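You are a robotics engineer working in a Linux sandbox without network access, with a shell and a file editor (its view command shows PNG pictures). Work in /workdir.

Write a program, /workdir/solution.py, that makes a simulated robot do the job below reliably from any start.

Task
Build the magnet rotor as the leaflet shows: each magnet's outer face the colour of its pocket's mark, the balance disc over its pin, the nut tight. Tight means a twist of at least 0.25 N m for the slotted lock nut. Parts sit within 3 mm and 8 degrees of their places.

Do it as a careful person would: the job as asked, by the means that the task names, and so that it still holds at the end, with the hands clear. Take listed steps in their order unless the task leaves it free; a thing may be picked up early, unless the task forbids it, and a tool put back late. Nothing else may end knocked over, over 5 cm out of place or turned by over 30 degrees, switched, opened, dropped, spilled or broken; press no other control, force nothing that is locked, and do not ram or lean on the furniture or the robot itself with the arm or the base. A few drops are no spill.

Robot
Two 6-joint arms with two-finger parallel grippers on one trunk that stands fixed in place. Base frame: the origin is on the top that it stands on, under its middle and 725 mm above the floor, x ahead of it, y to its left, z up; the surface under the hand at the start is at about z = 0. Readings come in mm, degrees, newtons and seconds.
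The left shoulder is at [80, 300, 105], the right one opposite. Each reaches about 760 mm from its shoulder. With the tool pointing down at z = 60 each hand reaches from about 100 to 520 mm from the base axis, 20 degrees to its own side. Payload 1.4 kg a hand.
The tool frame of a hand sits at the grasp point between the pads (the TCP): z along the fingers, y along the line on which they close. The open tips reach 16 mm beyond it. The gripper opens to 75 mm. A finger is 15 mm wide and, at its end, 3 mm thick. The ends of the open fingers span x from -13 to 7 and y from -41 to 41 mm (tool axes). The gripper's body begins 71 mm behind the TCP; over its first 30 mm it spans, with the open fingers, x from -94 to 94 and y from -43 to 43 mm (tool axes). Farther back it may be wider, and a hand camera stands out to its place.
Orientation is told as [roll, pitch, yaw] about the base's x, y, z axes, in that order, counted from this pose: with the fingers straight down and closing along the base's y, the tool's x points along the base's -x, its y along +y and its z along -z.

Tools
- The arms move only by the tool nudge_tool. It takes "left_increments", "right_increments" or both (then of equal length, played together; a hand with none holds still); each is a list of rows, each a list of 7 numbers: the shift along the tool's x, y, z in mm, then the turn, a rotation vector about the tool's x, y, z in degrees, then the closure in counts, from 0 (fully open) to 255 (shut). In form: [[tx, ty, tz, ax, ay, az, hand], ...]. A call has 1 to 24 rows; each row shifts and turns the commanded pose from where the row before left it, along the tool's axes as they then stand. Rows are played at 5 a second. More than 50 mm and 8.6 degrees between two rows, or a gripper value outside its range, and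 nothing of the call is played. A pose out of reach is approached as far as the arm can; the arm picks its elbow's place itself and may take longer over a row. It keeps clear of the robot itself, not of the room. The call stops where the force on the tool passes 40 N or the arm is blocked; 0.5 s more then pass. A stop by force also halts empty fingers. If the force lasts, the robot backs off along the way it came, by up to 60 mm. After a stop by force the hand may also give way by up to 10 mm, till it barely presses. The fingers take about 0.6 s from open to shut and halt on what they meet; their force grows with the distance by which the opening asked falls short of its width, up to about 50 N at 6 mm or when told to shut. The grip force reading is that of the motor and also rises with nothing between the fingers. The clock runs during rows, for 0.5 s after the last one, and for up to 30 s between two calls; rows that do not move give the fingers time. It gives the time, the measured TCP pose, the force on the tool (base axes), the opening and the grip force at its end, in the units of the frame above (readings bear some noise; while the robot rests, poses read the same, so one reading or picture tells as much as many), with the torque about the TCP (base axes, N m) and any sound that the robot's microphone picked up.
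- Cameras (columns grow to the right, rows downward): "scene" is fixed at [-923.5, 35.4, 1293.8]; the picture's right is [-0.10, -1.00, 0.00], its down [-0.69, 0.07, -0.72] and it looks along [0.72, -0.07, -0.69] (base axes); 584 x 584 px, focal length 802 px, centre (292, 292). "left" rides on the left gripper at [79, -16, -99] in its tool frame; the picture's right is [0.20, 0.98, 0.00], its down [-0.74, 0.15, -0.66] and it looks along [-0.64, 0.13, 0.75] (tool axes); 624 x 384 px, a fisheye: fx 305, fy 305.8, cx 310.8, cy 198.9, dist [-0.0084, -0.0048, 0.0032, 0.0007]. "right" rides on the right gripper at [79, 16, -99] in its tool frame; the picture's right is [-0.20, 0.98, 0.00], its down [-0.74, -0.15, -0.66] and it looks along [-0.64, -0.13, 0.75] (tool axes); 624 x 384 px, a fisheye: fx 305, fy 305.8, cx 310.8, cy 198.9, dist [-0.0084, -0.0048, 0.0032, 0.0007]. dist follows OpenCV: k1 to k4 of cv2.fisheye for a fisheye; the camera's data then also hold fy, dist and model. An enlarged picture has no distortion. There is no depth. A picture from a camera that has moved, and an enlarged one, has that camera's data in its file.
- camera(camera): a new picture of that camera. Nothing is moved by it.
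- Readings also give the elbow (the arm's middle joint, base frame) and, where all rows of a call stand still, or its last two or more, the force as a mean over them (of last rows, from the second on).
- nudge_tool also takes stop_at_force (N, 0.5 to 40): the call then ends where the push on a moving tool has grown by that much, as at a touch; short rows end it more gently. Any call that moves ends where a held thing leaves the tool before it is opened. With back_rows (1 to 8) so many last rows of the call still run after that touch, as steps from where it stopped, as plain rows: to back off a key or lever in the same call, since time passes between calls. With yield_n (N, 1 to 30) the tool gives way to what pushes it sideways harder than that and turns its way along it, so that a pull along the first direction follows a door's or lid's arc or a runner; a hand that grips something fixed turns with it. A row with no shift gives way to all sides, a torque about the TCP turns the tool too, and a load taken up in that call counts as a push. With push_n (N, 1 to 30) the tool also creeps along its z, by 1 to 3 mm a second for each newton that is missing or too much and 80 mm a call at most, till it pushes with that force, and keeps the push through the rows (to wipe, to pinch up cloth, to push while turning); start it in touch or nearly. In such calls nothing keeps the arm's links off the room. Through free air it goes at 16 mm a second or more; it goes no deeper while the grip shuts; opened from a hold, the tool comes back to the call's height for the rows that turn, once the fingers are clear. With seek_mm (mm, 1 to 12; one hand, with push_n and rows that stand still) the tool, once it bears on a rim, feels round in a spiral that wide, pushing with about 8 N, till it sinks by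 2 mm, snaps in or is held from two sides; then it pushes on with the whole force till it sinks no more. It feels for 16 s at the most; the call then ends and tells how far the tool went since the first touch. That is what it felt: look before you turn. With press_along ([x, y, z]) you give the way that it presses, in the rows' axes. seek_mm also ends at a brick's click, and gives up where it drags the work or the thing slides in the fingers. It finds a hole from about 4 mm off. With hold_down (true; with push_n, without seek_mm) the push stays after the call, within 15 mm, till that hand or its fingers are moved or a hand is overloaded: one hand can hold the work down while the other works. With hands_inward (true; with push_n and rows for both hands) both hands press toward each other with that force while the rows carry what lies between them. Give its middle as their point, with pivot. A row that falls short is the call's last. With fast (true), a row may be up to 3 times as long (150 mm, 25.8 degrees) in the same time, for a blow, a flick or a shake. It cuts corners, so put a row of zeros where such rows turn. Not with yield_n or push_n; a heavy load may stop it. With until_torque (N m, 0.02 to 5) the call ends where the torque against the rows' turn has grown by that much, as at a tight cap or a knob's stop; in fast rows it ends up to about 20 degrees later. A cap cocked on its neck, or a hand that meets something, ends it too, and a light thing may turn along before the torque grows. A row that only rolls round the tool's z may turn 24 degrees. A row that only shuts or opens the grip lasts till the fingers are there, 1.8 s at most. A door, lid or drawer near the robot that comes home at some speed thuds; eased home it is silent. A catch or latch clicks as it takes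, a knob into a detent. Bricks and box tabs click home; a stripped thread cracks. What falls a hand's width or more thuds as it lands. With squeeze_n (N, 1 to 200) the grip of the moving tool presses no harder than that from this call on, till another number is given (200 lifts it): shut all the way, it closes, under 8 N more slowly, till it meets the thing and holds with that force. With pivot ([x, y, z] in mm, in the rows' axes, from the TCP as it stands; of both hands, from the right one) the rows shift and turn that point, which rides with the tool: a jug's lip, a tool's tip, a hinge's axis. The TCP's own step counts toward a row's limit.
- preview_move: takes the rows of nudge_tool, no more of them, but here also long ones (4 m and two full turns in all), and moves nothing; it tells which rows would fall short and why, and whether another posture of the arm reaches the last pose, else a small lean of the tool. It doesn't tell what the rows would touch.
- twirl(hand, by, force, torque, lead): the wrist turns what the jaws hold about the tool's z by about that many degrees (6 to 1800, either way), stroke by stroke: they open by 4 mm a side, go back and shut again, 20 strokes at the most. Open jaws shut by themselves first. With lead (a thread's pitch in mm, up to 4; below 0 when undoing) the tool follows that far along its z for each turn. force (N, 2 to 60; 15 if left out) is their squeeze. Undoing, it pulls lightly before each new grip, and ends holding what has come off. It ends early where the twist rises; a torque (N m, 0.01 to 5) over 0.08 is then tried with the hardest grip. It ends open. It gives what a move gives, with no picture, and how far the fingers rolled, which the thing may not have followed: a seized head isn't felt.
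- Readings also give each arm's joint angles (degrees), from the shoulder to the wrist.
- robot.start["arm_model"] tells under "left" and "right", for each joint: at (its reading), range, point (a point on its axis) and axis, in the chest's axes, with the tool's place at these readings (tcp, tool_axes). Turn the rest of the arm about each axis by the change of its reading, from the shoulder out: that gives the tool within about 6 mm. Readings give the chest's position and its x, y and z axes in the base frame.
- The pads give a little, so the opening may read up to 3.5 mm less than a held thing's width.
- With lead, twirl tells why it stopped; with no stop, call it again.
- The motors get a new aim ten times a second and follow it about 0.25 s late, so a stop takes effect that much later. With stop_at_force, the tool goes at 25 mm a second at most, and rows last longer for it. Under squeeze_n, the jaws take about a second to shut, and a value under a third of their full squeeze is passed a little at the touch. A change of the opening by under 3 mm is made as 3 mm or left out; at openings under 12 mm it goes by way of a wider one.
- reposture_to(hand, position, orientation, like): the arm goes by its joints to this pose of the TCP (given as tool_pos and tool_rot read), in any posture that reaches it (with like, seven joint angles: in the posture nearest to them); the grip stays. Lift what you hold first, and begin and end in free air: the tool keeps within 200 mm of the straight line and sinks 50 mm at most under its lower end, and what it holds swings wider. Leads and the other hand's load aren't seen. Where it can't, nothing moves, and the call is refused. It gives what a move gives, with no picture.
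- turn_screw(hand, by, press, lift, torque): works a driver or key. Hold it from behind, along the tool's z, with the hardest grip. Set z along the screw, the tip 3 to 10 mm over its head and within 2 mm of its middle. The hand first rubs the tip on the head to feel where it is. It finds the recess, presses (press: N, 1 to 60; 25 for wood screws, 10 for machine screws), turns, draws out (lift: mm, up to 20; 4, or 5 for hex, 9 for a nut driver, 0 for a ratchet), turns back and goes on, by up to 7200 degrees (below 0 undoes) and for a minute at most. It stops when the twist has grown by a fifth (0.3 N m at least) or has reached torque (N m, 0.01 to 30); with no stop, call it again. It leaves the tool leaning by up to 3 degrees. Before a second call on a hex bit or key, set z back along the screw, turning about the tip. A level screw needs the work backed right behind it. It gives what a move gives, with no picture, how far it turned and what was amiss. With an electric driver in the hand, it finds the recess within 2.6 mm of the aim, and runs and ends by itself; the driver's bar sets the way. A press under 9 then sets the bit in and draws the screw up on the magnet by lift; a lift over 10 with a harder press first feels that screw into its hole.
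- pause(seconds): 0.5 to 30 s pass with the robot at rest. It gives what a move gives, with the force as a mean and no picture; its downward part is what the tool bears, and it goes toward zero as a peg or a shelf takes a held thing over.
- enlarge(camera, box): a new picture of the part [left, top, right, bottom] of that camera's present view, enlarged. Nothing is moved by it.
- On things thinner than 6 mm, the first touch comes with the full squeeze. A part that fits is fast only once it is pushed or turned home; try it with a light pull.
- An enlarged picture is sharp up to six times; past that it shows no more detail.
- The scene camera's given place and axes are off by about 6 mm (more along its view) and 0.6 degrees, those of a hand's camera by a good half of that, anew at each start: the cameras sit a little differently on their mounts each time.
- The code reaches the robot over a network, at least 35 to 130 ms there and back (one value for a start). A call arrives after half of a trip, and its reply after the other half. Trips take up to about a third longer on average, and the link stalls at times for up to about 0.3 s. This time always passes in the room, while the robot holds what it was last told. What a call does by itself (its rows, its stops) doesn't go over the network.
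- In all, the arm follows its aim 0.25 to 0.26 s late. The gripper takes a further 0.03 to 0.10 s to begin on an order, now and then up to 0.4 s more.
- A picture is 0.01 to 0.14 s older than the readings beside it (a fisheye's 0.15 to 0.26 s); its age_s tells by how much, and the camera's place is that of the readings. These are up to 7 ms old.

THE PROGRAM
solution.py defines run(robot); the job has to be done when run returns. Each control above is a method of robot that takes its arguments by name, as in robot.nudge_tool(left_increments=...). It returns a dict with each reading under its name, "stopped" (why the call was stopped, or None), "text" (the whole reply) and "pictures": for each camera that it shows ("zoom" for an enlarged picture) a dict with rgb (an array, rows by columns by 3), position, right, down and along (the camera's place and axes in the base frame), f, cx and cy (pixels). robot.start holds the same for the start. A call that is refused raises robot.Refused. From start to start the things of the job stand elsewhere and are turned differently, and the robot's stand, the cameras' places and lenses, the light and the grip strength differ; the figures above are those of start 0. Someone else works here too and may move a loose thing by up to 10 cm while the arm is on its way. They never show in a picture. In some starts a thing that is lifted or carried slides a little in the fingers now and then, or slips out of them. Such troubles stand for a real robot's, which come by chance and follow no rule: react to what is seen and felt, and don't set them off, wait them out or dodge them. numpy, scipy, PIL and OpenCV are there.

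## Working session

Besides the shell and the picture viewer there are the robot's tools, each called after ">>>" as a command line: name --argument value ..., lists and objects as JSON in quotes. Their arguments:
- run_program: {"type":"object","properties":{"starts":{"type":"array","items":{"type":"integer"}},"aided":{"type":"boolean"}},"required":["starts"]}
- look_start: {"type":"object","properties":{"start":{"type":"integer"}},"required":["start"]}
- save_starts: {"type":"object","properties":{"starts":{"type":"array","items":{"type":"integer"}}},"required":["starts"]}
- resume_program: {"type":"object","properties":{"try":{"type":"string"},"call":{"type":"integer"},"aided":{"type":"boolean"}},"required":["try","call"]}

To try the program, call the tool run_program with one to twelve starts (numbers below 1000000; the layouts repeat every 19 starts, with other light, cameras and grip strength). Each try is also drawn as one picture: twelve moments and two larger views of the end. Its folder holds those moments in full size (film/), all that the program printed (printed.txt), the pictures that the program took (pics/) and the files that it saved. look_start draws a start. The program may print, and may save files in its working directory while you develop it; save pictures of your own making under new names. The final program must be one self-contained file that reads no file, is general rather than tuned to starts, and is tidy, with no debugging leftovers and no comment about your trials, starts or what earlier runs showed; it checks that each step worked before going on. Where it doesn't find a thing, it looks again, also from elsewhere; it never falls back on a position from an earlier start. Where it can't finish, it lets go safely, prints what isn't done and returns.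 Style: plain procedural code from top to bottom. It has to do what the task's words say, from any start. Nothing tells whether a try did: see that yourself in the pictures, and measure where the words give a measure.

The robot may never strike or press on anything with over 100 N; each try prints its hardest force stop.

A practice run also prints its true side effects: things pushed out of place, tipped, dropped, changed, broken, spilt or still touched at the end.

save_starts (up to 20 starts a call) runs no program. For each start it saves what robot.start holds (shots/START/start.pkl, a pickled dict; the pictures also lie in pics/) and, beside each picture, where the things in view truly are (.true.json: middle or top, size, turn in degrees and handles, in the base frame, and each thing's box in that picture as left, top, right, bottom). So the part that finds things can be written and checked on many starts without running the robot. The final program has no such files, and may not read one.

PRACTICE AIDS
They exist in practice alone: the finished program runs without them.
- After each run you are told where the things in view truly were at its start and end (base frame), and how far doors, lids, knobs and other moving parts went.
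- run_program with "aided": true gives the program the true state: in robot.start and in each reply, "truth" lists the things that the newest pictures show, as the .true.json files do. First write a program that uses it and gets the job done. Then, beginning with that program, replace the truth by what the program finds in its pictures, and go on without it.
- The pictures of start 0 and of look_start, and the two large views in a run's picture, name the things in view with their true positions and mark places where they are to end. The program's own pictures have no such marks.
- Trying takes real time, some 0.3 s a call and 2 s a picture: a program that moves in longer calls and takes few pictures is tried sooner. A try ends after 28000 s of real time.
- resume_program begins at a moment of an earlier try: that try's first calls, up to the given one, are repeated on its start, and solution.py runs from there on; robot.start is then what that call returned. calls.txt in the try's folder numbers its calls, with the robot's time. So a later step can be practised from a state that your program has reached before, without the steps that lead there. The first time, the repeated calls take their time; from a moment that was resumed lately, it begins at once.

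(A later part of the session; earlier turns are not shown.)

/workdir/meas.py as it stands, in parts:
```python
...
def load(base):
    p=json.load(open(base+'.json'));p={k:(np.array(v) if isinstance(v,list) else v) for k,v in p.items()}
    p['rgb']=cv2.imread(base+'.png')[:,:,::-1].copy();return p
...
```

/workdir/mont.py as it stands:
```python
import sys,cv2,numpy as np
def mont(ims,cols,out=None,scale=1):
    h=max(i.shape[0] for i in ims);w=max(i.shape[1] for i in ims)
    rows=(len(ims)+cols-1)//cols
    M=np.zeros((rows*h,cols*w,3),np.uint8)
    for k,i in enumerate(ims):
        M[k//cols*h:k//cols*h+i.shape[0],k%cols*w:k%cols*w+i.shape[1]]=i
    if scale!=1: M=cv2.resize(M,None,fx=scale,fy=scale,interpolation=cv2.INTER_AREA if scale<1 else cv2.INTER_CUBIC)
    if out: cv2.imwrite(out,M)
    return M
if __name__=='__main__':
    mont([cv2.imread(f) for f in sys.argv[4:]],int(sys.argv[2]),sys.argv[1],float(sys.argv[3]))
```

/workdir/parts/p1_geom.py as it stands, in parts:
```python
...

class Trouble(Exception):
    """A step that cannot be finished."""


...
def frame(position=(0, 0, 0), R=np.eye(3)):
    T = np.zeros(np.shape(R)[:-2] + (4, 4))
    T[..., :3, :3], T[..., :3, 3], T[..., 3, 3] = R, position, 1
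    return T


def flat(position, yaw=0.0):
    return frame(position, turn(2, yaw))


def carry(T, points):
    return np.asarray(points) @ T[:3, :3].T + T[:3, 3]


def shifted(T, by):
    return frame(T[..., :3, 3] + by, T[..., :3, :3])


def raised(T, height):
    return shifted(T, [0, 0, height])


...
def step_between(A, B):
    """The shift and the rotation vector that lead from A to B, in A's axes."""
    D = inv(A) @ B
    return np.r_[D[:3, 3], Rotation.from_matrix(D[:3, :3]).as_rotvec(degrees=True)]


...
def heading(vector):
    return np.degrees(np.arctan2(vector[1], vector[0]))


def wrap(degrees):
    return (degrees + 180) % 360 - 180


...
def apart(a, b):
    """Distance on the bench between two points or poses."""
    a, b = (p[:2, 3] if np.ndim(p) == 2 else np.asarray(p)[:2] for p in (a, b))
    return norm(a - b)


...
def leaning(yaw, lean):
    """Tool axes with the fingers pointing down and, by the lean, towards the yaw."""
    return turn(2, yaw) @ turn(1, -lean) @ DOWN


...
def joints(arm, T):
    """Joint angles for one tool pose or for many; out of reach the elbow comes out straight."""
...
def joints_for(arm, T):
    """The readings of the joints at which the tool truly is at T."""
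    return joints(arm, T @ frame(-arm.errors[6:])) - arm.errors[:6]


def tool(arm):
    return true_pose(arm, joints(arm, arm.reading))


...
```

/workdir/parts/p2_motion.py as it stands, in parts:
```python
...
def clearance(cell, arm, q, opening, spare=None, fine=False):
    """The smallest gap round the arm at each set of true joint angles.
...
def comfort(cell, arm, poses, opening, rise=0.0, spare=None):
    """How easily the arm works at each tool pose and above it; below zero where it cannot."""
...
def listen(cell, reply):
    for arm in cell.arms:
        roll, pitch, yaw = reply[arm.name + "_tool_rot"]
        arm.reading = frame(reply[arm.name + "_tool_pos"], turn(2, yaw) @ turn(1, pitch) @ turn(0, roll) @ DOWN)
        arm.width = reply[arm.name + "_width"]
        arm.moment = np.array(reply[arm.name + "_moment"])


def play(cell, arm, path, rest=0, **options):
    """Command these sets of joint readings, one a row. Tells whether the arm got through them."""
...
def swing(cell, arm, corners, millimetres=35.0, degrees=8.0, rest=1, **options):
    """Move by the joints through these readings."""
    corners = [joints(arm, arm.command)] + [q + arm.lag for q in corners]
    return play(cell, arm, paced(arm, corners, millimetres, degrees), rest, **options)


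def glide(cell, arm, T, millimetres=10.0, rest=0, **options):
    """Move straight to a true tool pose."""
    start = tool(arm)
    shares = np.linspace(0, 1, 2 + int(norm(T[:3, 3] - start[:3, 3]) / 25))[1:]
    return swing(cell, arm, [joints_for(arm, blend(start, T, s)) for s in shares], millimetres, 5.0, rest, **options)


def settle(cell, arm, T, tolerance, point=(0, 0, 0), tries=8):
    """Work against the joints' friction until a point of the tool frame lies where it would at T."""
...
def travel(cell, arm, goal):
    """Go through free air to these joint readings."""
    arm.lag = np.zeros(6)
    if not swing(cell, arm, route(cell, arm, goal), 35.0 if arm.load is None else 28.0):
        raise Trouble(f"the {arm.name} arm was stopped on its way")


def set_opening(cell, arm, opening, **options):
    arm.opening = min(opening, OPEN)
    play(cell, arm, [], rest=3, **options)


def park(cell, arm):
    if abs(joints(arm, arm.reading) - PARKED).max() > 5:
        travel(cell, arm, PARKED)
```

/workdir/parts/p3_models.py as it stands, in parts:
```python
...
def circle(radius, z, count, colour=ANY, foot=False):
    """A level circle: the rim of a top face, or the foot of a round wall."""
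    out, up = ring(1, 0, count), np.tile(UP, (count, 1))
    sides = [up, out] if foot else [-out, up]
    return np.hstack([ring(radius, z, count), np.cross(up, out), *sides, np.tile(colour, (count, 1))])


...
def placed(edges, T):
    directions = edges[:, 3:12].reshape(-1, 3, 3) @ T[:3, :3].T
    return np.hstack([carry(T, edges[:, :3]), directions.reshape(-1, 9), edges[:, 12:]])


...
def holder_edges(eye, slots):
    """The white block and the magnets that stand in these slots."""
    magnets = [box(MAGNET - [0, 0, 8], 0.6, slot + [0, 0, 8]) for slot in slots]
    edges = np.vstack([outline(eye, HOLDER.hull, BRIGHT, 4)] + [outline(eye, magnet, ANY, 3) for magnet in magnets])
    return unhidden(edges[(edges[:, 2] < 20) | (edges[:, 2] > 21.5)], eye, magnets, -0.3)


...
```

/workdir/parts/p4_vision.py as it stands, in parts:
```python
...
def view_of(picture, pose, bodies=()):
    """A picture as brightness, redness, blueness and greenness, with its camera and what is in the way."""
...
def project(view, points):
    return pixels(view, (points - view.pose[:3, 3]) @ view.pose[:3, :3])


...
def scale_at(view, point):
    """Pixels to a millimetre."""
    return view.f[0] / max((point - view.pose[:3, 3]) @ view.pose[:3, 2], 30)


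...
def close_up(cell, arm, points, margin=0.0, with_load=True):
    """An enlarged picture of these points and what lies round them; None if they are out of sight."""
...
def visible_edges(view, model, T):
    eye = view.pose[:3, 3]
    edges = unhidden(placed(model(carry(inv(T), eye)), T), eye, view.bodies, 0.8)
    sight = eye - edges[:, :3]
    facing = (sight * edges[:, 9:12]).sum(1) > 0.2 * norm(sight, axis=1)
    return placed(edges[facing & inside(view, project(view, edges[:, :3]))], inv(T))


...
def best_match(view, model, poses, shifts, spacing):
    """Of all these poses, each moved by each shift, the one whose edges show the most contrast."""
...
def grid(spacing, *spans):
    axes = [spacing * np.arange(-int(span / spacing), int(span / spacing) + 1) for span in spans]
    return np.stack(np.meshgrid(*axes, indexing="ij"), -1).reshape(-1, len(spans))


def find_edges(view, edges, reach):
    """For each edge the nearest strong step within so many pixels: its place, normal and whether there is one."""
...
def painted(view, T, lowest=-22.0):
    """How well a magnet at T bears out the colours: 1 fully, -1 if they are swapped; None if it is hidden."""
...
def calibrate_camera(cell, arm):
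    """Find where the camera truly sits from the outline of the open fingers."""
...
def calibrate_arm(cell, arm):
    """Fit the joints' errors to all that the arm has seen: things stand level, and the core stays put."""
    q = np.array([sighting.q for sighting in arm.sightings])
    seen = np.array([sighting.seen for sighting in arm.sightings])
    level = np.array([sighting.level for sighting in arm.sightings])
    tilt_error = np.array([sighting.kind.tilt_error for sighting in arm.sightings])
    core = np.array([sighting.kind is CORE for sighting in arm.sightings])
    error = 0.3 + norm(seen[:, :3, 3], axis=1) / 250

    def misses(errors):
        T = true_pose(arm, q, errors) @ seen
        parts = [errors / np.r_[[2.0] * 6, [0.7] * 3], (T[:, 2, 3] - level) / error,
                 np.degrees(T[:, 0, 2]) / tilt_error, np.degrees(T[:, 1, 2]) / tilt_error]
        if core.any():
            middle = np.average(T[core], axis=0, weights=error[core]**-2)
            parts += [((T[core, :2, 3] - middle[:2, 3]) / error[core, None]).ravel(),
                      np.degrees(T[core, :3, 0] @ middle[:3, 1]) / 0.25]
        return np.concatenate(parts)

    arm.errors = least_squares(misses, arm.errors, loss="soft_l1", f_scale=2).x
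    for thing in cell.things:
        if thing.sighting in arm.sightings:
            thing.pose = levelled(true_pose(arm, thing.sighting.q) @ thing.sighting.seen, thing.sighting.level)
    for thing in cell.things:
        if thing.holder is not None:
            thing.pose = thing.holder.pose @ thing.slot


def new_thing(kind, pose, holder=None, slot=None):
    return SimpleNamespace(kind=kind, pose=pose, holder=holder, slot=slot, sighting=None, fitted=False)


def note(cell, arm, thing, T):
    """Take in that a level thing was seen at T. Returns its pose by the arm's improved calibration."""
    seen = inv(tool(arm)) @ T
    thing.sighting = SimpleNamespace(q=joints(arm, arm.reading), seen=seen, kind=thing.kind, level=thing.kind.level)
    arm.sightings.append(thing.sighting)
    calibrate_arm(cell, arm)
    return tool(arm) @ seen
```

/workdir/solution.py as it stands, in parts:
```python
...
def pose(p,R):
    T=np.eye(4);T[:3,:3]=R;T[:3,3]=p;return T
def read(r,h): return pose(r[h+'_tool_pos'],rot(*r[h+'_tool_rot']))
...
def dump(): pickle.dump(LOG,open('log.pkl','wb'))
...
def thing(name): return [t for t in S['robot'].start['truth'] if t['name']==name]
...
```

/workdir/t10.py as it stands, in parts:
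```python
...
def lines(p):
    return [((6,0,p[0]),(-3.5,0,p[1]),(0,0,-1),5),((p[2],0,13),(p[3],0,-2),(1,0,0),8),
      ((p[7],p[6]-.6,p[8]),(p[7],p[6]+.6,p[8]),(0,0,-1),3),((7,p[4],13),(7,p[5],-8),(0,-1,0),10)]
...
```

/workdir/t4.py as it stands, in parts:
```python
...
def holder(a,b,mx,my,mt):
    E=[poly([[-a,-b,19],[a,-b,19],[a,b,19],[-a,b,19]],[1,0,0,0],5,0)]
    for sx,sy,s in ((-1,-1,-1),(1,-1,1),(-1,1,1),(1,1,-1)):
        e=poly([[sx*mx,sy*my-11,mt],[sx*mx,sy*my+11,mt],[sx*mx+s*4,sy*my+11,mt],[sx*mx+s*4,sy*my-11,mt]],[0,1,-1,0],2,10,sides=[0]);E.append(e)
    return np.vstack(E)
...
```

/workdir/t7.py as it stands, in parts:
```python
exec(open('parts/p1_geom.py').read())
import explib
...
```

```bash
cd /workdir && python3 - <<'E'
s=open('parts/p4_vision.py').read()
s=s.replace("if thing.sighting in arm.sightings:","if any(thing.sighting is sighting for sighting in arm.sightings):")
s+='''

def magnets_in(cell, holder):
    return [thing for thing in cell.things if thing.holder is holder]


def model_of(cell, thing):
    if thing.kind is not HOLDER:
        return thing.kind.edges
    return lambda eye: holder_edges(eye, [magnet.slot[:3, 3] for magnet in magnets_in(cell, thing)])


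def locate(view, kind, model, guess, span, turns):
    """Fit a level thing within a span of the guess. Returns its pose and the quality of the fit."""
    spacing = max(2.0, span / 12)
    shifts = np.pad(grid(spacing, span, span), ((0, 0), (0, 1)))
    T = best_match(view, model, [guess @ flat((0, 0, 0), yaw) for yaw in turns], shifts, spacing)
    spread = (20, 20, 15, 3, 3, 10 if kind.period else 0.01)
    return fit_edges(view, model, T, spread, (2 * spacing, 3, 2, 1.2, 0.8))


def measure(cell, arm, thing, span=14.0):
    """The pose of a level thing as seen from where the arm stands; None if it isn't there."""
    kind = thing.kind
    view = close_up(cell, arm, carry(thing.pose, kind.hull), span)
    if view is None:
        return None
    T, quality = locate(view, kind, model_of(cell, thing), thing.pose, span, (-6, -3, 0, 3, 6) if kind.period else [0])
    thing.view = view
    return note(cell, arm, thing, T) if quality > 0.55 else None


def viewpoints(cell, arm, thing):
    """Joint readings for looking at a thing, each as unlike those before it as can be."""
    middle = carry(thing.pose, thing.kind.middle)
    for distance in (115, 170, 240, 320):
        poses = np.array([frame(middle, leaning(yaw, lean)) @ frame((0, 0, -distance))
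                          for yaw in range(0, 360, 20) for lean in (0, 12, 24, 36, 48)])
        q = joints_for(arm, poses[comfort(cell, arm, poses, OPEN) > 15])
        q = q[clearance(cell, arm, q + arm.errors[:6], OPEN) > 25] if len(q) else q
        if len(q) > 3:
            break
    q = q[(abs(q[:, 4]) < 35) & (abs(q[:, 5]) < 95)]
    chosen = [q[norm(q[:, 4:] * [3, 1], axis=1).argmin()]] if len(q) else []
    while 0 < len(chosen) < min(6, len(q)):
        chosen.append(q[np.min([norm((q - old) * [1, 1, 1, 2, 2, 1], axis=1) for old in chosen], axis=0).argmax()])
    return chosen


def measure_load(cell, arm, view):
    """Refresh how the load sits in the fingers. Tells whether it was seen there."""
    T = tool(arm)
    model, bodies = arm.load.kind.edges, view.bodies
    view.bodies = bodies[:4]
    seen, quality = fit_edges(view, model, T @ arm.hold, (3, 3, 3, 3, 3, 3 if arm.load.kind.period else 0.01))
    view.bodies = bodies
    if quality > 0.5:
        arm.hold = inv(T) @ seen
    return quality > 0.5
'''
open('parts/p4_vision.py','w').write(s)
E
cat > dev.py <<'E'


# ================================================================ DEV
import pickle as _pk, time as _time
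np.set_printoptions(precision=1, suppress=True, linewidth=200)
_D = SimpleNamespace(n=0, log=[], t=0, truth={}, lines=[], calls=0, fits=[])
def say(*a):
    _D.lines.append(f'[{_D.calls} {_D.t:.0f}] ' + ' '.join(f'{x:.2f}' if isinstance(x, (float, np.floating)) else str(x) for x in a))
class _Robot:
    def __init__(s, r): s.r = r; s.start = r.start; s.Refused = r.Refused; s._t(r.start)
    def _t(s, rep):
        if 'truth' in rep: _D.truth = rep['truth']
    def __getattr__(s, name):
        def call(**kw):
            rep = getattr(s.r, name)(**kw); _D.calls += 1; s._t(rep)
            _D.t = rep.get('time', _D.t)
            _D.log.append((_D.calls, name, kw, {k: v for k, v in rep.items() if k not in ('pictures', 'truth')}))
            known = ('time', 'left_', 'right_', 'chest', 'left joints', 'right joints')
            odd = [l for l in rep['text'].split('\n') if not l.startswith(known)]
            if name not in ('enlarge', 'camera') and (odd or rep['stopped']): say('!!', name, rep['stopped'], odd)
            return rep
        return call
_fit = fit_edges
def fit_edges(view, model, guess, spread, *a):
    T, q = _fit(view, model, guess, spread, *a)
    im = np.ascontiguousarray(view.rgb[:, :, ::-1]); E = placed(visible_edges(view, model, T), T)
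    if len(E) > 2:
        sc = scale_at(view, T[:3, 3]); seen, across, found = find_edges(view, E, .8 * sc); uv = project(view, E[:, :3])
        for p, g in zip(uv, found & (norm(seen - uv, axis=1) < max(.5 * sc, 1))):
            cv2.circle(im, (int(round(p[0])), int(round(p[1]))), 1, (0, 255, 0) if g else (255, 0, 255), -1)
    _D.n += 1
    cv2.putText(im, f'{_D.n} c{_D.calls} q{q:.2f}', (5, 22), 0, .7, (0, 255, 255), 2)
    cv2.imwrite(f'fit{_D.n:03d}.jpg', im)
    say('fit', _D.n, f'q {q:.2f}', 'n', len(E), step_between(guess, T))
    _D.fits.append(dict(n=_D.n, call=_D.calls, pose=view.pose, f=view.f, centre=view.centre, bodies=view.bodies, guess=guess, T=T, q=q))
    return T, q
_run = run
def run(robot):
    try: _run(_Robot(robot))
    finally:
        open('dev.txt', 'w').write('\n'.join(_D.lines) + '\n'); _pk.dump((_D.log, _D.fits), open('dev.pkl', 'wb'))
E
cat > build.py <<'E'
import glob,sys
"""build.py final | dev | <experiment.py>"""
mode=sys.argv[1]
src=''.join(open(f).read() for f in sorted(glob.glob('parts/p*.py')))
if mode=='final':
    src=''.join(l for l in src.splitlines(True) if not l.lstrip().startswith('say('))
else:
    if mode!='dev': src+='\n\n'+open(mode).read()
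    src+=open('dev.py').read()
compile(src,'solution.py','exec')
open(sys.argv[2] if len(sys.argv)>2 else 'solution.py','w').write(src);print(src.count('\n'),'lines')
E
cat > parts/p6_handling.py <<'E'


# ---------------------------------------------------------------- handling

def set_up(robot):
    cell = SimpleNamespace(robot=robot, arms=[], things=[])
    for name, side in (("left", 1), ("right", -1)):
        cell.arms.append(SimpleNamespace(name=name, foot=np.array([60.0, 300.0 * side, 0.0]), errors=np.zeros(9),
                                         lag=np.zeros(6), opening=OPEN, load=None, hold=None, sightings=[]))
    listen(cell, robot.start)
    for arm in cell.arms:
        picture = robot.start["pictures"][arm.name]
        left, _, right = np.linalg.svd(np.column_stack([picture[axis] for axis in ("right", "down", "along")]))
        arm.mount = inv(arm.reading) @ frame(picture["position"], left @ right)
        arm.lens = view_of(picture, np.eye(4))
        arm.command = arm.reading
    return cell


def draw_in(cell, arm):
    """From the starting pose first back towards the arm's own foot, then up into the parked pose."""
    T = tool(arm)
    inward = (arm.foot - T[:3, 3]) * [1, 1, 0]
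    glide(cell, arm, shifted(T, 80 * inward / norm(inward) + 25 * UP), 25)
    swing(cell, arm, [PARKED], rest=2)


def magnet_grasps():
    """Tool poses in a magnet's frame, with the width of each grip."""
    pairs = [(yaw, lean) for yaw in (0, 90, 180, 270) for lean in range(-20, 46, 5)]
    poses = [frame((0, 0, MAGNET[2] - 7), leaning(yaw, lean)) @ frame((1, 0, -8)) for yaw, lean in pairs]
    return np.array(poses), np.array([8.0 if yaw % 180 else 26.0 for yaw, _ in pairs]), np.array(pairs)[:, 1]


def pocket_pose(core, index, depth):
    """A magnet so deep in a pocket, with the colour of the mark outwards; even pockets are red."""
    return core @ flat((0, 0, 0), 45 * index) @ flat((POCKET_RADIUS, 0, MAGNET[2] - depth), 180 * (index % 2))
E
cat > e1.py <<'E'
def from_truth(cell):
    T = list(cell.robot.start['truth'])
    T += [t for t in cell.robot.camera(camera='scene')['truth'] if not any(t['name'] == u['name'] and apart(t['centre'], u['centre']) < 20 for u in T)]
    K = {'rotor core': CORE, 'magnet holder': HOLDER, 'balance disc': DISC, 'slotted lock nut': NUT, 'leaflet': LEAFLET}
    for t in T:
        if t['name'] in K:
            k = K[t['name']]; th = new_thing(k, flat([*t['centre'][:2], k.level], t['yaw'] + (90 if k in (CORE, DISC) else 0)))
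            cell.things.append(th)
            if k is CORE: cell.core = th
    for t in T:
        if t['name'] == 'rotor magnet' and t['centre'][2] < 40:
            h = min((x for x in cell.things if x.kind is HOLDER), key=lambda x: apart(x.pose, t['centre']))
            p = carry(inv(h.pose), t['centre']); s = SLOTS[norm(SLOTS - p, axis=1).argmin()]
            slot = flat(s, 180 * (abs(wrap(t['yaw'] - heading(h.pose[:3, 0]))) > 90))
            cell.things.append(new_thing(BAR, h.pose @ slot, h, slot))

def begin(robot):
    cell = set_up(robot)
    for arm in cell.arms:
        draw_in(cell, arm); say('cam', calibrate_camera(cell, arm), arm.mount[:3, 3])
    from_truth(cell)
    arm = min(cell.arms, key=lambda a: apart(a.foot, cell.core.pose))
    for q in viewpoints(cell, arm, cell.core)[:4]:
        travel(cell, arm, q); play(cell, arm, [], 1)
        T = measure(cell, arm, cell.core, 25)
        say('core', q, None if T is None else step_between(cell.core.pose, T), cell.core.pose[:3, 3], arm.errors)
    return cell, arm

def run(robot):
    cell, arm = begin(robot)
    G, W, L = magnet_grasps()
    for index in (0, 2, 4, 6, 1, 3, 5, 7):
        best = (-9,)
        want = 8.0 if index in (0, 4, 1, 5) else 26.0
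        for m in [t for t in cell.things if t.kind is BAR]:
            for w in (8.0, 26.0):
                i = np.flatnonzero(W == w)
                s = np.minimum(comfort(cell, arm, m.pose @ G[i], w + 14, 45, m), comfort(cell, arm, pocket_pose(cell.core.pose, index, 18) @ G[i], w + 8, 32))
                s = s - .1 * abs(L[i]) + 5 * (w == want) * (s > 10)
                if s.max() > best[0]: best = (s.max(), m, i[s.argmax()])
        s, m, g = best
        say('=== pocket', index, 'score', s, 'w', W[g], 'lean', L[g], m.pose[:3, 3])
        arm.opening = W[g] + 14
        travel(cell, arm, joints_for(arm, raised(m.pose @ G[g], 45))); play(cell, arm, [], 1)
        H = measure(cell, arm, m.holder)
        if H is None: say('no holder'); break
        M = H @ m.slot
        say('holder', H[:3, 3], step_between(m.holder.pose, H), 'painted', painted(m.holder.view, M, -6))
        goal = M @ G[g]
        glide(cell, arm, raised(goal, 22)); glide(cell, arm, goal, rest=1); say('arrive', step_between(goal, tool(arm)))
        say('settle', settle(cell, arm, goal, 1.2), step_between(goal, tool(arm)), arm.lag)
        set_opening(cell, arm, 0); say('closed', arm.width, step_between(goal, tool(arm)))
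        arm.load, arm.hold = m, inv(G[g]); m.holder = None
        glide(cell, arm, raised(goal, 45), 8, rest=2); say('lifted', arm.width, step_between(raised(goal, 45), tool(arm)))
        v = close_up(cell, arm, carry(tool(arm) @ arm.hold, BAR.hull), 6)
        say('load', measure_load(cell, arm, v), step_between(inv(G[g]), arm.hold))
        travel(cell, arm, joints_for(arm, pocket_pose(cell.core.pose, index, -14) @ inv(arm.hold))); play(cell, arm, [], 1)
        C = measure(cell, arm, cell.core)
        if C is None: say('no core'); C = cell.core.pose
        say('core', step_between(cell.core.pose, C), arm.errors)
        say('load', measure_load(cell, arm, cell.core.view), step_between(inv(G[g]), arm.hold))
        tip = carry(arm.hold, (0, 0, -22.5))
        def err(d): return step_between(pocket_pose(C, index, d) @ frame((0, 0, -22.5)), tool(arm) @ arm.hold @ frame((0, 0, -22.5)))
        goal = pocket_pose(C, index, -4) @ inv(arm.hold)
        glide(cell, arm, goal, rest=1); say('arrive', err(-4))
        say('settle', settle(cell, arm, goal, .8, tip), err(-4), arm.lag)
        C = measure(cell, arm, cell.core); say('load', measure_load(cell, arm, cell.core.view), step_between(inv(G[g]), arm.hold)); say('again', err(-4))
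        dip = np.zeros(6); dip[1] = np.degrees(13 / (apart(arm.foot, goal) - 20))
        play(cell, arm, [joints(arm, arm.command) + dip * k / 4 for k in (1, 2, 3, 4)], 1); say('dip', err(0), _D.log[-1][3][arm.name + '_force'])
        glide(cell, arm, pocket_pose(C, index, 18) @ inv(arm.hold), 4, rest=1); say('in', err(0), _D.log[-1][3][arm.name + '_force'])
        set_opening(cell, arm, W[g] + 8); arm.load = None; cell.things.remove(m)
        glide(cell, arm, raised(tool(arm), 30), rest=2)
        C = measure(cell, arm, cell.core)
        say('truth', [(t['centre'], t['yaw'], t['tilt']) for t in _D.truth if t['name'] == 'rotor magnet' and t['centre'][2] > 40][-3:])
    park(cell, arm)
E
python3 build.py e1.py
```

```text
963 lines
```

>>> run_program --starts '[8]' --aided true

```text
start 8: the program crashed; ended at 52 s after 37 calls; force stops 0; side effects: none; picture: runs/011_start8/film.png
truly, at the start (base frame, mm): rotor magnet middle [211.0, 19.0, 27.0], turned -49.0 degrees; rotor magnet middle [259.0, 60.0, 27.0], turned 131.0 degrees; rotor magnet middle [242.0, -18.0, 27.0], turned -49.0 degrees; rotor magnet middle [290.0, 24.0, 27.0], turned -49.0 degrees; rotor magnet middle [334.0, -329.0, 27.0], turned 125.0 degrees; rotor magnet middle [387.0, -292.0, 27.0], turned -55.0 degrees; rotor magnet middle [362.0, -368.0, 27.0], turned -55.0 degrees; rotor magnet middle [414.0, -332.0, 27.0], turned 125.0 degrees; balance disc middle [185.0, 200.0, 9.0], turned 144.0 degrees; slotted lock nut middle [588.0, -296.0, 7.0], turned -164.0 degrees; magnet holder middle [374.0, -330.0, 10.0], turned -55.0 degrees; rotor core middle [332.0, -163.0, 84.0], turned -45.0 degrees; leaflet middle [531.0, 121.0, 133.0], turned -41.0 degrees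; magnet holder middle [250.0, 21.0, 10.0], turned -49.0 degrees
truly, at the end (base frame, mm): rotor magnet middle [211.0, 19.0, 27.0], turned -49.0 degrees; rotor magnet middle [364.0, -131.0, 76.0], turned 45.0 degrees; rotor magnet middle [242.0, -18.0, 27.0], turned -49.0 degrees; rotor magnet middle [290.0, 24.0, 27.0], turned -49.0 degrees; rotor magnet middle [334.0, -329.0, 27.0], turned 125.0 degrees; rotor magnet middle [387.0, -292.0, 27.0], turned -55.0 degrees; rotor magnet middle [362.0, -368.0, 27.0], turned -55.0 degrees; rotor magnet middle [414.0, -332.0, 27.0], turned 125.0 degrees; balance disc middle [185.0, 200.0, 9.0], turned 144.0 degrees; slotted lock nut middle [588.0, -296.0, 7.0], turned -164.0 degrees; rotor core middle [332.0, -163.0, 84.0], turned -45.0 degrees; magnet holder middle [250.0, 21.0, 10.0], turned -49.0 degrees; magnet holder middle [374.0, -330.0, 10.0], turned -55.0 degrees; leaflet middle [531.0, 121.0, 133.0], turned -41.0 degrees
Traceback (most recent call last):
  File "solution.py", line 961, in run
    try: _run(_Robot(robot))
         ~~~~^^^^^^^^^^^^^^^
  File "solution.py", line 918, in run
    set_opening(cell, arm, W[g] + 8); arm.load = None; cell.things.remove(m)
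                                                       ~~~~~~~~~~~~~~~~~~^^^
ValueError: The truth value of an array with more than one element is ambiguous. Use a.any() or a.all()
```

```bash
cd /workdir && sed -i 's/SimpleNamespace(/Record(/g' parts/*.py dev.py && sed -i '/^from types import SimpleNamespace/d' parts/p1_geom.py && python3 - <<'E'
s=open('parts/p1_geom.py').read()
s=s.replace('''class Trouble(Exception):''','''class Record:
    """A plain bundle of named values."""

    def __init__(self, **values):
        vars(self).update(values)


class Trouble(Exception):''')
open('parts/p1_geom.py','w').write(s)
s=open('parts/p4_vision.py').read()
s=s.replace("if any(thing.sighting is sighting for sighting in arm.sightings):","if thing.sighting in arm.sightings:")
open('parts/p4_vision.py','w').write(s)
E
python3 build.py e1.py; cat runs/011_start8/dev.txt; python3 mont.py tmp/a.png 4 .7 runs/011_start8/fit00[3-9].jpg runs/011_start8/fit01*.jpg
```

```text
969 lines
[3 3] fit 1 q 1.00 n 56 [ 0.5 -0.1  0.5  0.   0.  -0. ]
[3 3] cam True [  78.9  -17.5 -104.7]
[6 7] fit 2 q 0.82 n 56 [ 0.4  0.5 -1.6  0.  -0.  -0. ]
[6 7] cam True [ 72.8  14.6 -91.9]
[10 11] fit 3 q 0.95 n 257 [-1.4  0.9  1.6 -0.7 -1.4 -1.5]
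[10 11] core [ 28.9 -11.5  93.1  74.6  -3.6  -8.1] [-0.   0.  -0.1 -0.  -0.  -0. ] [ 328.1 -160.6   99. ] [-0.   0.1 -0.3  1.7  0.2 -0.  -0.   0.  -0.1]
[13 15] fit 4 q 0.81 n 278 [-2.8  0.6  1.9 -0.6 -0.6 -0.4]
[13 15] core [  9.1 -40.7 124.7  52.4  22.4  21.8] [-0.  -0.   0.3  0.1 -0.2  0. ] [ 329.9 -162.9   99. ] [ 0.   0.2 -0.3  1.8 -0.6 -1.6 -0.   0.1 -0.2]
[16 21] fit 5 q 0.90 n 260 [-0.3 -0.1  0.4 -0.4  0.5  0.2]
[16 21] core [ 50.4  -9.3  95.6  80.  -33.6 -66.2] [ 0.   0.  -0.  -0.3  0.2  0. ] [ 331.  -163.5   99. ] [-0.   0.4 -0.3  1.5 -0.6 -1.9  0.3  0.1 -0.4]
[19 25] fit 6 q 0.81 n 282 [-1.   0.8  0.7  0.1 -0.3 -0.4]
[19 25] core [ 36.2 -43.4 126.1  50.5 -12.  -11. ] [ 0.   0.   0.4  0.1 -0.2  0. ] [ 331.5 -163.5   99. ] [ 0.   0.4 -0.3  1.5 -0.6 -1.8  0.3  0.1 -0.5]
[19 25] === pocket 0 score 26.00 w 8.00 lean 40 [258.4  60.1  27. ]
[22 30] fit 7 q 0.90 n 224 [-0.8 -1.   1.7  0.5  0.3 -0.9]
[22 30] holder [247.3  25.9   0.7] [-0.   0.   0.7  0.5  0.3 -0. ] painted 1.00
[24 34] arrive [-4.2  0.4 -3.5 -0.8 -0.2 -0.1]
[25 35] settle True [-0.4  0.1  0.3  0.2  0.  -0. ] [ 0.3  0.6  0.4 -0.5 -0.8 -0.5]
[26 36] closed 7.00 [-0.4  0.4  0.4  0.3 -0.1  0.2]
[27 38] lifted 7.00 [13.9 -2.8  9.7  1.1  2.  -0.4]
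[28 38] fit 8 q 0.93 n 104 [-0.3 -0.  -1.3 -0.7 -0.2  0.5]
[28 38] load True [-0.3 -0.  -1.3 -0.7 -0.2  0.5]
[31 44] fit 9 q 0.82 n 238 [-0.5 -1.5 -1.3 -0.5  0.6  0.2]
[31 44] core [ 0.   0.  -0.6 -0.5  0.5  0. ] [-0.   0.5 -0.5  1.5 -0.6 -2.   1.   0.2 -0.7]
[31 44] fit 10 q 0.77 n 104 [ 0.7 -1.2 -0.9 -0.1  0.4 -0.4]
[31 44] load True [ 0.3 -1.2 -2.2 -0.8  0.1  0.1]
[32 46] arrive [-0.6  4.2 -1.   1.   0.3  0.1]
[33 47] settle True [-0.4 -0.  -1.   0.   0.3 -0.1] [-0.1 -0.2  0.3 -0.5 -1.   0.1]
[34 47] fit 11 q 0.82 n 217 [-1.  -1.  -0.7 -0.4  0.4  0. ]
[34 47] fit 12 q 0.72 n 109 [-0.5 -0.6 -1.1  0.  -0.2 -0.3]
[34 47] load True [-0.2 -1.8 -3.3 -0.8 -0.1 -0.2]
[34 47] again [-1.1 -1.1 -2.  -0.   0.1 -0.4]
[35 49] dip [ 0.1 -2.  -5.8 -0.2  1.  -0.4] [-0.4, -0.5, 2.2]
[36 51] in [  0.6  -0.9 -21.4  -0.2   0.5  -0.1] [1.1, 0.6, -0.8]
```

View /workdir/tmp/a.png

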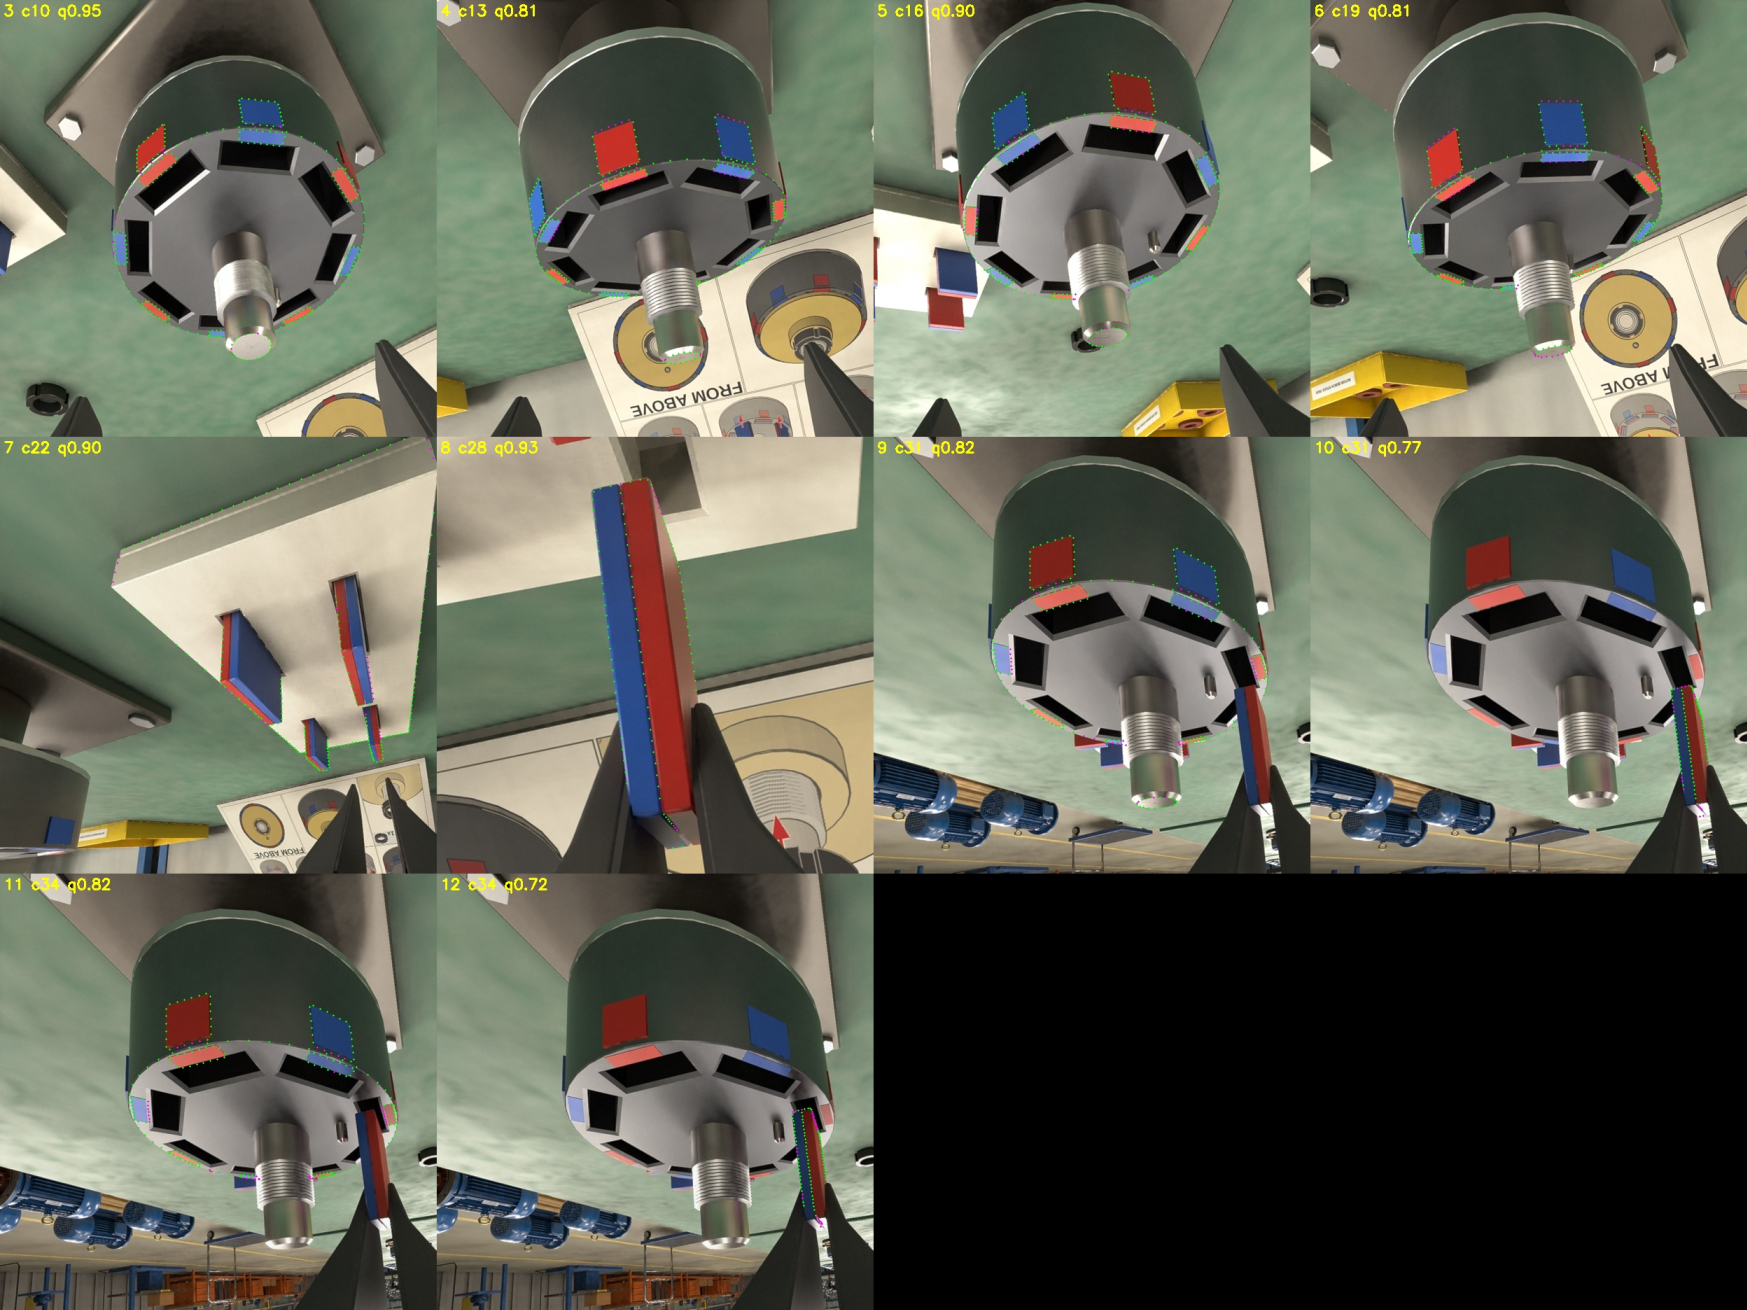

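```bash
cd /workdir && python3 - <<'E'
s=open('parts/p4_vision.py').read()
s=s.replace('''    T, quality = locate(view, kind, model_of(cell, thing), thing.pose, span, (-6, -3, 0, 3, 6) if kind.period else [0])
    thing.view = view
''','''    if arm.load is not None:
        measure_load(cell, arm, view)
    T, quality = locate(view, kind, model_of(cell, thing), thing.pose, span, (-6, -3, 0, 3, 6) if kind.period else [0])
    thing.view = view
''')
s=s.replace('''    view = close_up(cell, arm, carry(thing.pose, kind.hull), span)
    if view is None:
        return None
    if arm.load''','''    points = carry(thing.pose, kind.hull)
    if arm.load is not None:
        points = np.vstack([points, carry(tool(arm) @ arm.hold, arm.load.kind.hull)])
    view = close_up(cell, arm, points, span)
    if view is None:
        return None
    if arm.load''')
open('parts/p4_vision.py','w').write(s)
s=open('e1.py').read()
s=s.replace("say('load', measure_load(cell, arm, cell.core.view), step_between(inv(G[g]), arm.hold))","say('load', step_between(inv(G[g]), arm.hold))")
s=s.replace("s = s - .1 * abs(L[i]) + 5 * (w == want) * (s > 10)","s = np.minimum(s, 15) - .2 * abs(L[i]) + 2 * (w == want)")
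s=s.replace("say('again', err(-4))","say('again', err(-4), [(carry(inv(pocket_pose(flat([332,-163,99],45),index,-4)),t['centre']), t['yaw'], t['tilt']) for t in _D.truth if t['name'] == 'rotor magnet' and t['centre'][2] > 100])")
s=s.replace("glide(cell, arm, raised(goal, 45), 8, rest=2)","arm.lag *= 0; glide(cell, arm, raised(goal, 45), 8, rest=2)")
open('e1.py','w').write(s)
s=open('dev.py').read()
s=s.replace("_run = run","""_play = play
def play(cell, arm, path, rest=0, **o):
    q0, r0 = joints(arm, arm.command), joints(arm, arm.reading)
    ok = _play(cell, arm, path, rest, **o)
    _D.moves.append((_D.calls, arm.name, q0, r0, np.reshape(path, (-1, 6)), joints(arm, arm.command), joints(arm, arm.reading), rest, arm.load and arm.load.kind.name))
    return ok
_run = run""").replace("fits=[])","fits=[], moves=[])").replace("(_D.log, _D.fits)","(_D.log, _D.fits, _D.moves)")
open('dev.py','w').write(s)
E
python3 build.py e1.py
```

```text
980 lines
```

>>> run_program --starts '[8]' --aided true

```text
start 8: the program ran to its end; ended at 315 s after 223 calls; force stops 0; side effects: none; picture: runs/012_start8/film.png
truly, at the start (base frame, mm): rotor magnet middle [211.0, 19.0, 27.0], turned -49.0 degrees; rotor magnet middle [259.0, 60.0, 27.0], turned 131.0 degrees; rotor magnet middle [242.0, -18.0, 27.0], turned -49.0 degrees; rotor magnet middle [290.0, 24.0, 27.0], turned -49.0 degrees; rotor magnet middle [334.0, -329.0, 27.0], turned 125.0 degrees; rotor magnet middle [387.0, -292.0, 27.0], turned -55.0 degrees; rotor magnet middle [362.0, -368.0, 27.0], turned -55.0 degrees; rotor magnet middle [414.0, -332.0, 27.0], turned 125.0 degrees; balance disc middle [185.0, 200.0, 9.0], turned 144.0 degrees; slotted lock nut middle [588.0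, -296.0, 7.0], turned -164.0 degrees; magnet holder middle [374.0, -330.0, 10.0], turned -55.0 degrees; rotor core middle [332.0, -163.0, 84.0], turned -45.0 degrees; leaflet middle [531.0, 121.0, 133.0], turned -41.0 degrees; magnet holder middle [250.0, 21.0, 10.0], turned -49.0 degrees
truly, at the end (base frame, mm): rotor magnet middle [301.0, -132.0, 76.0], turned 135.0 degrees; rotor magnet middle [364.0, -193.0, 76.0], turned -44.0 degrees; rotor magnet middle [296.0, -191.0, 109.0], turned -134.0 degrees; rotor magnet middle [326.0, -119.0, 109.0], turned -90.0 degrees; rotor magnet middle [333.0, -207.0, 76.0], turned 91.0 degrees; rotor magnet middle [363.0, -131.0, 76.0], turned 45.0 degrees; rotor magnet middle [287.0, -160.0, 120.0], turned 10.0 degrees; rotor magnet middle [376.0, -163.0, 76.0], turned 180.0 degrees; balance disc middle [185.0, 200.0, 9.0], turned 144.0 degrees; slotted lock nut middle [588.0, -296.0, 7.0], turned -164.0 degrees; rotor core middle [332.0, -163.0, 84.0], turned -44.0 degrees; magnet holder middle [374.0, -330.0, 10.0], turned -55.0 degrees; magnet holder middle [250.0, 21.0, 10.0], turned -49.0 degrees; leaflet middle [531.0, 121.0, 133.0], turned -41.0 degrees
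```

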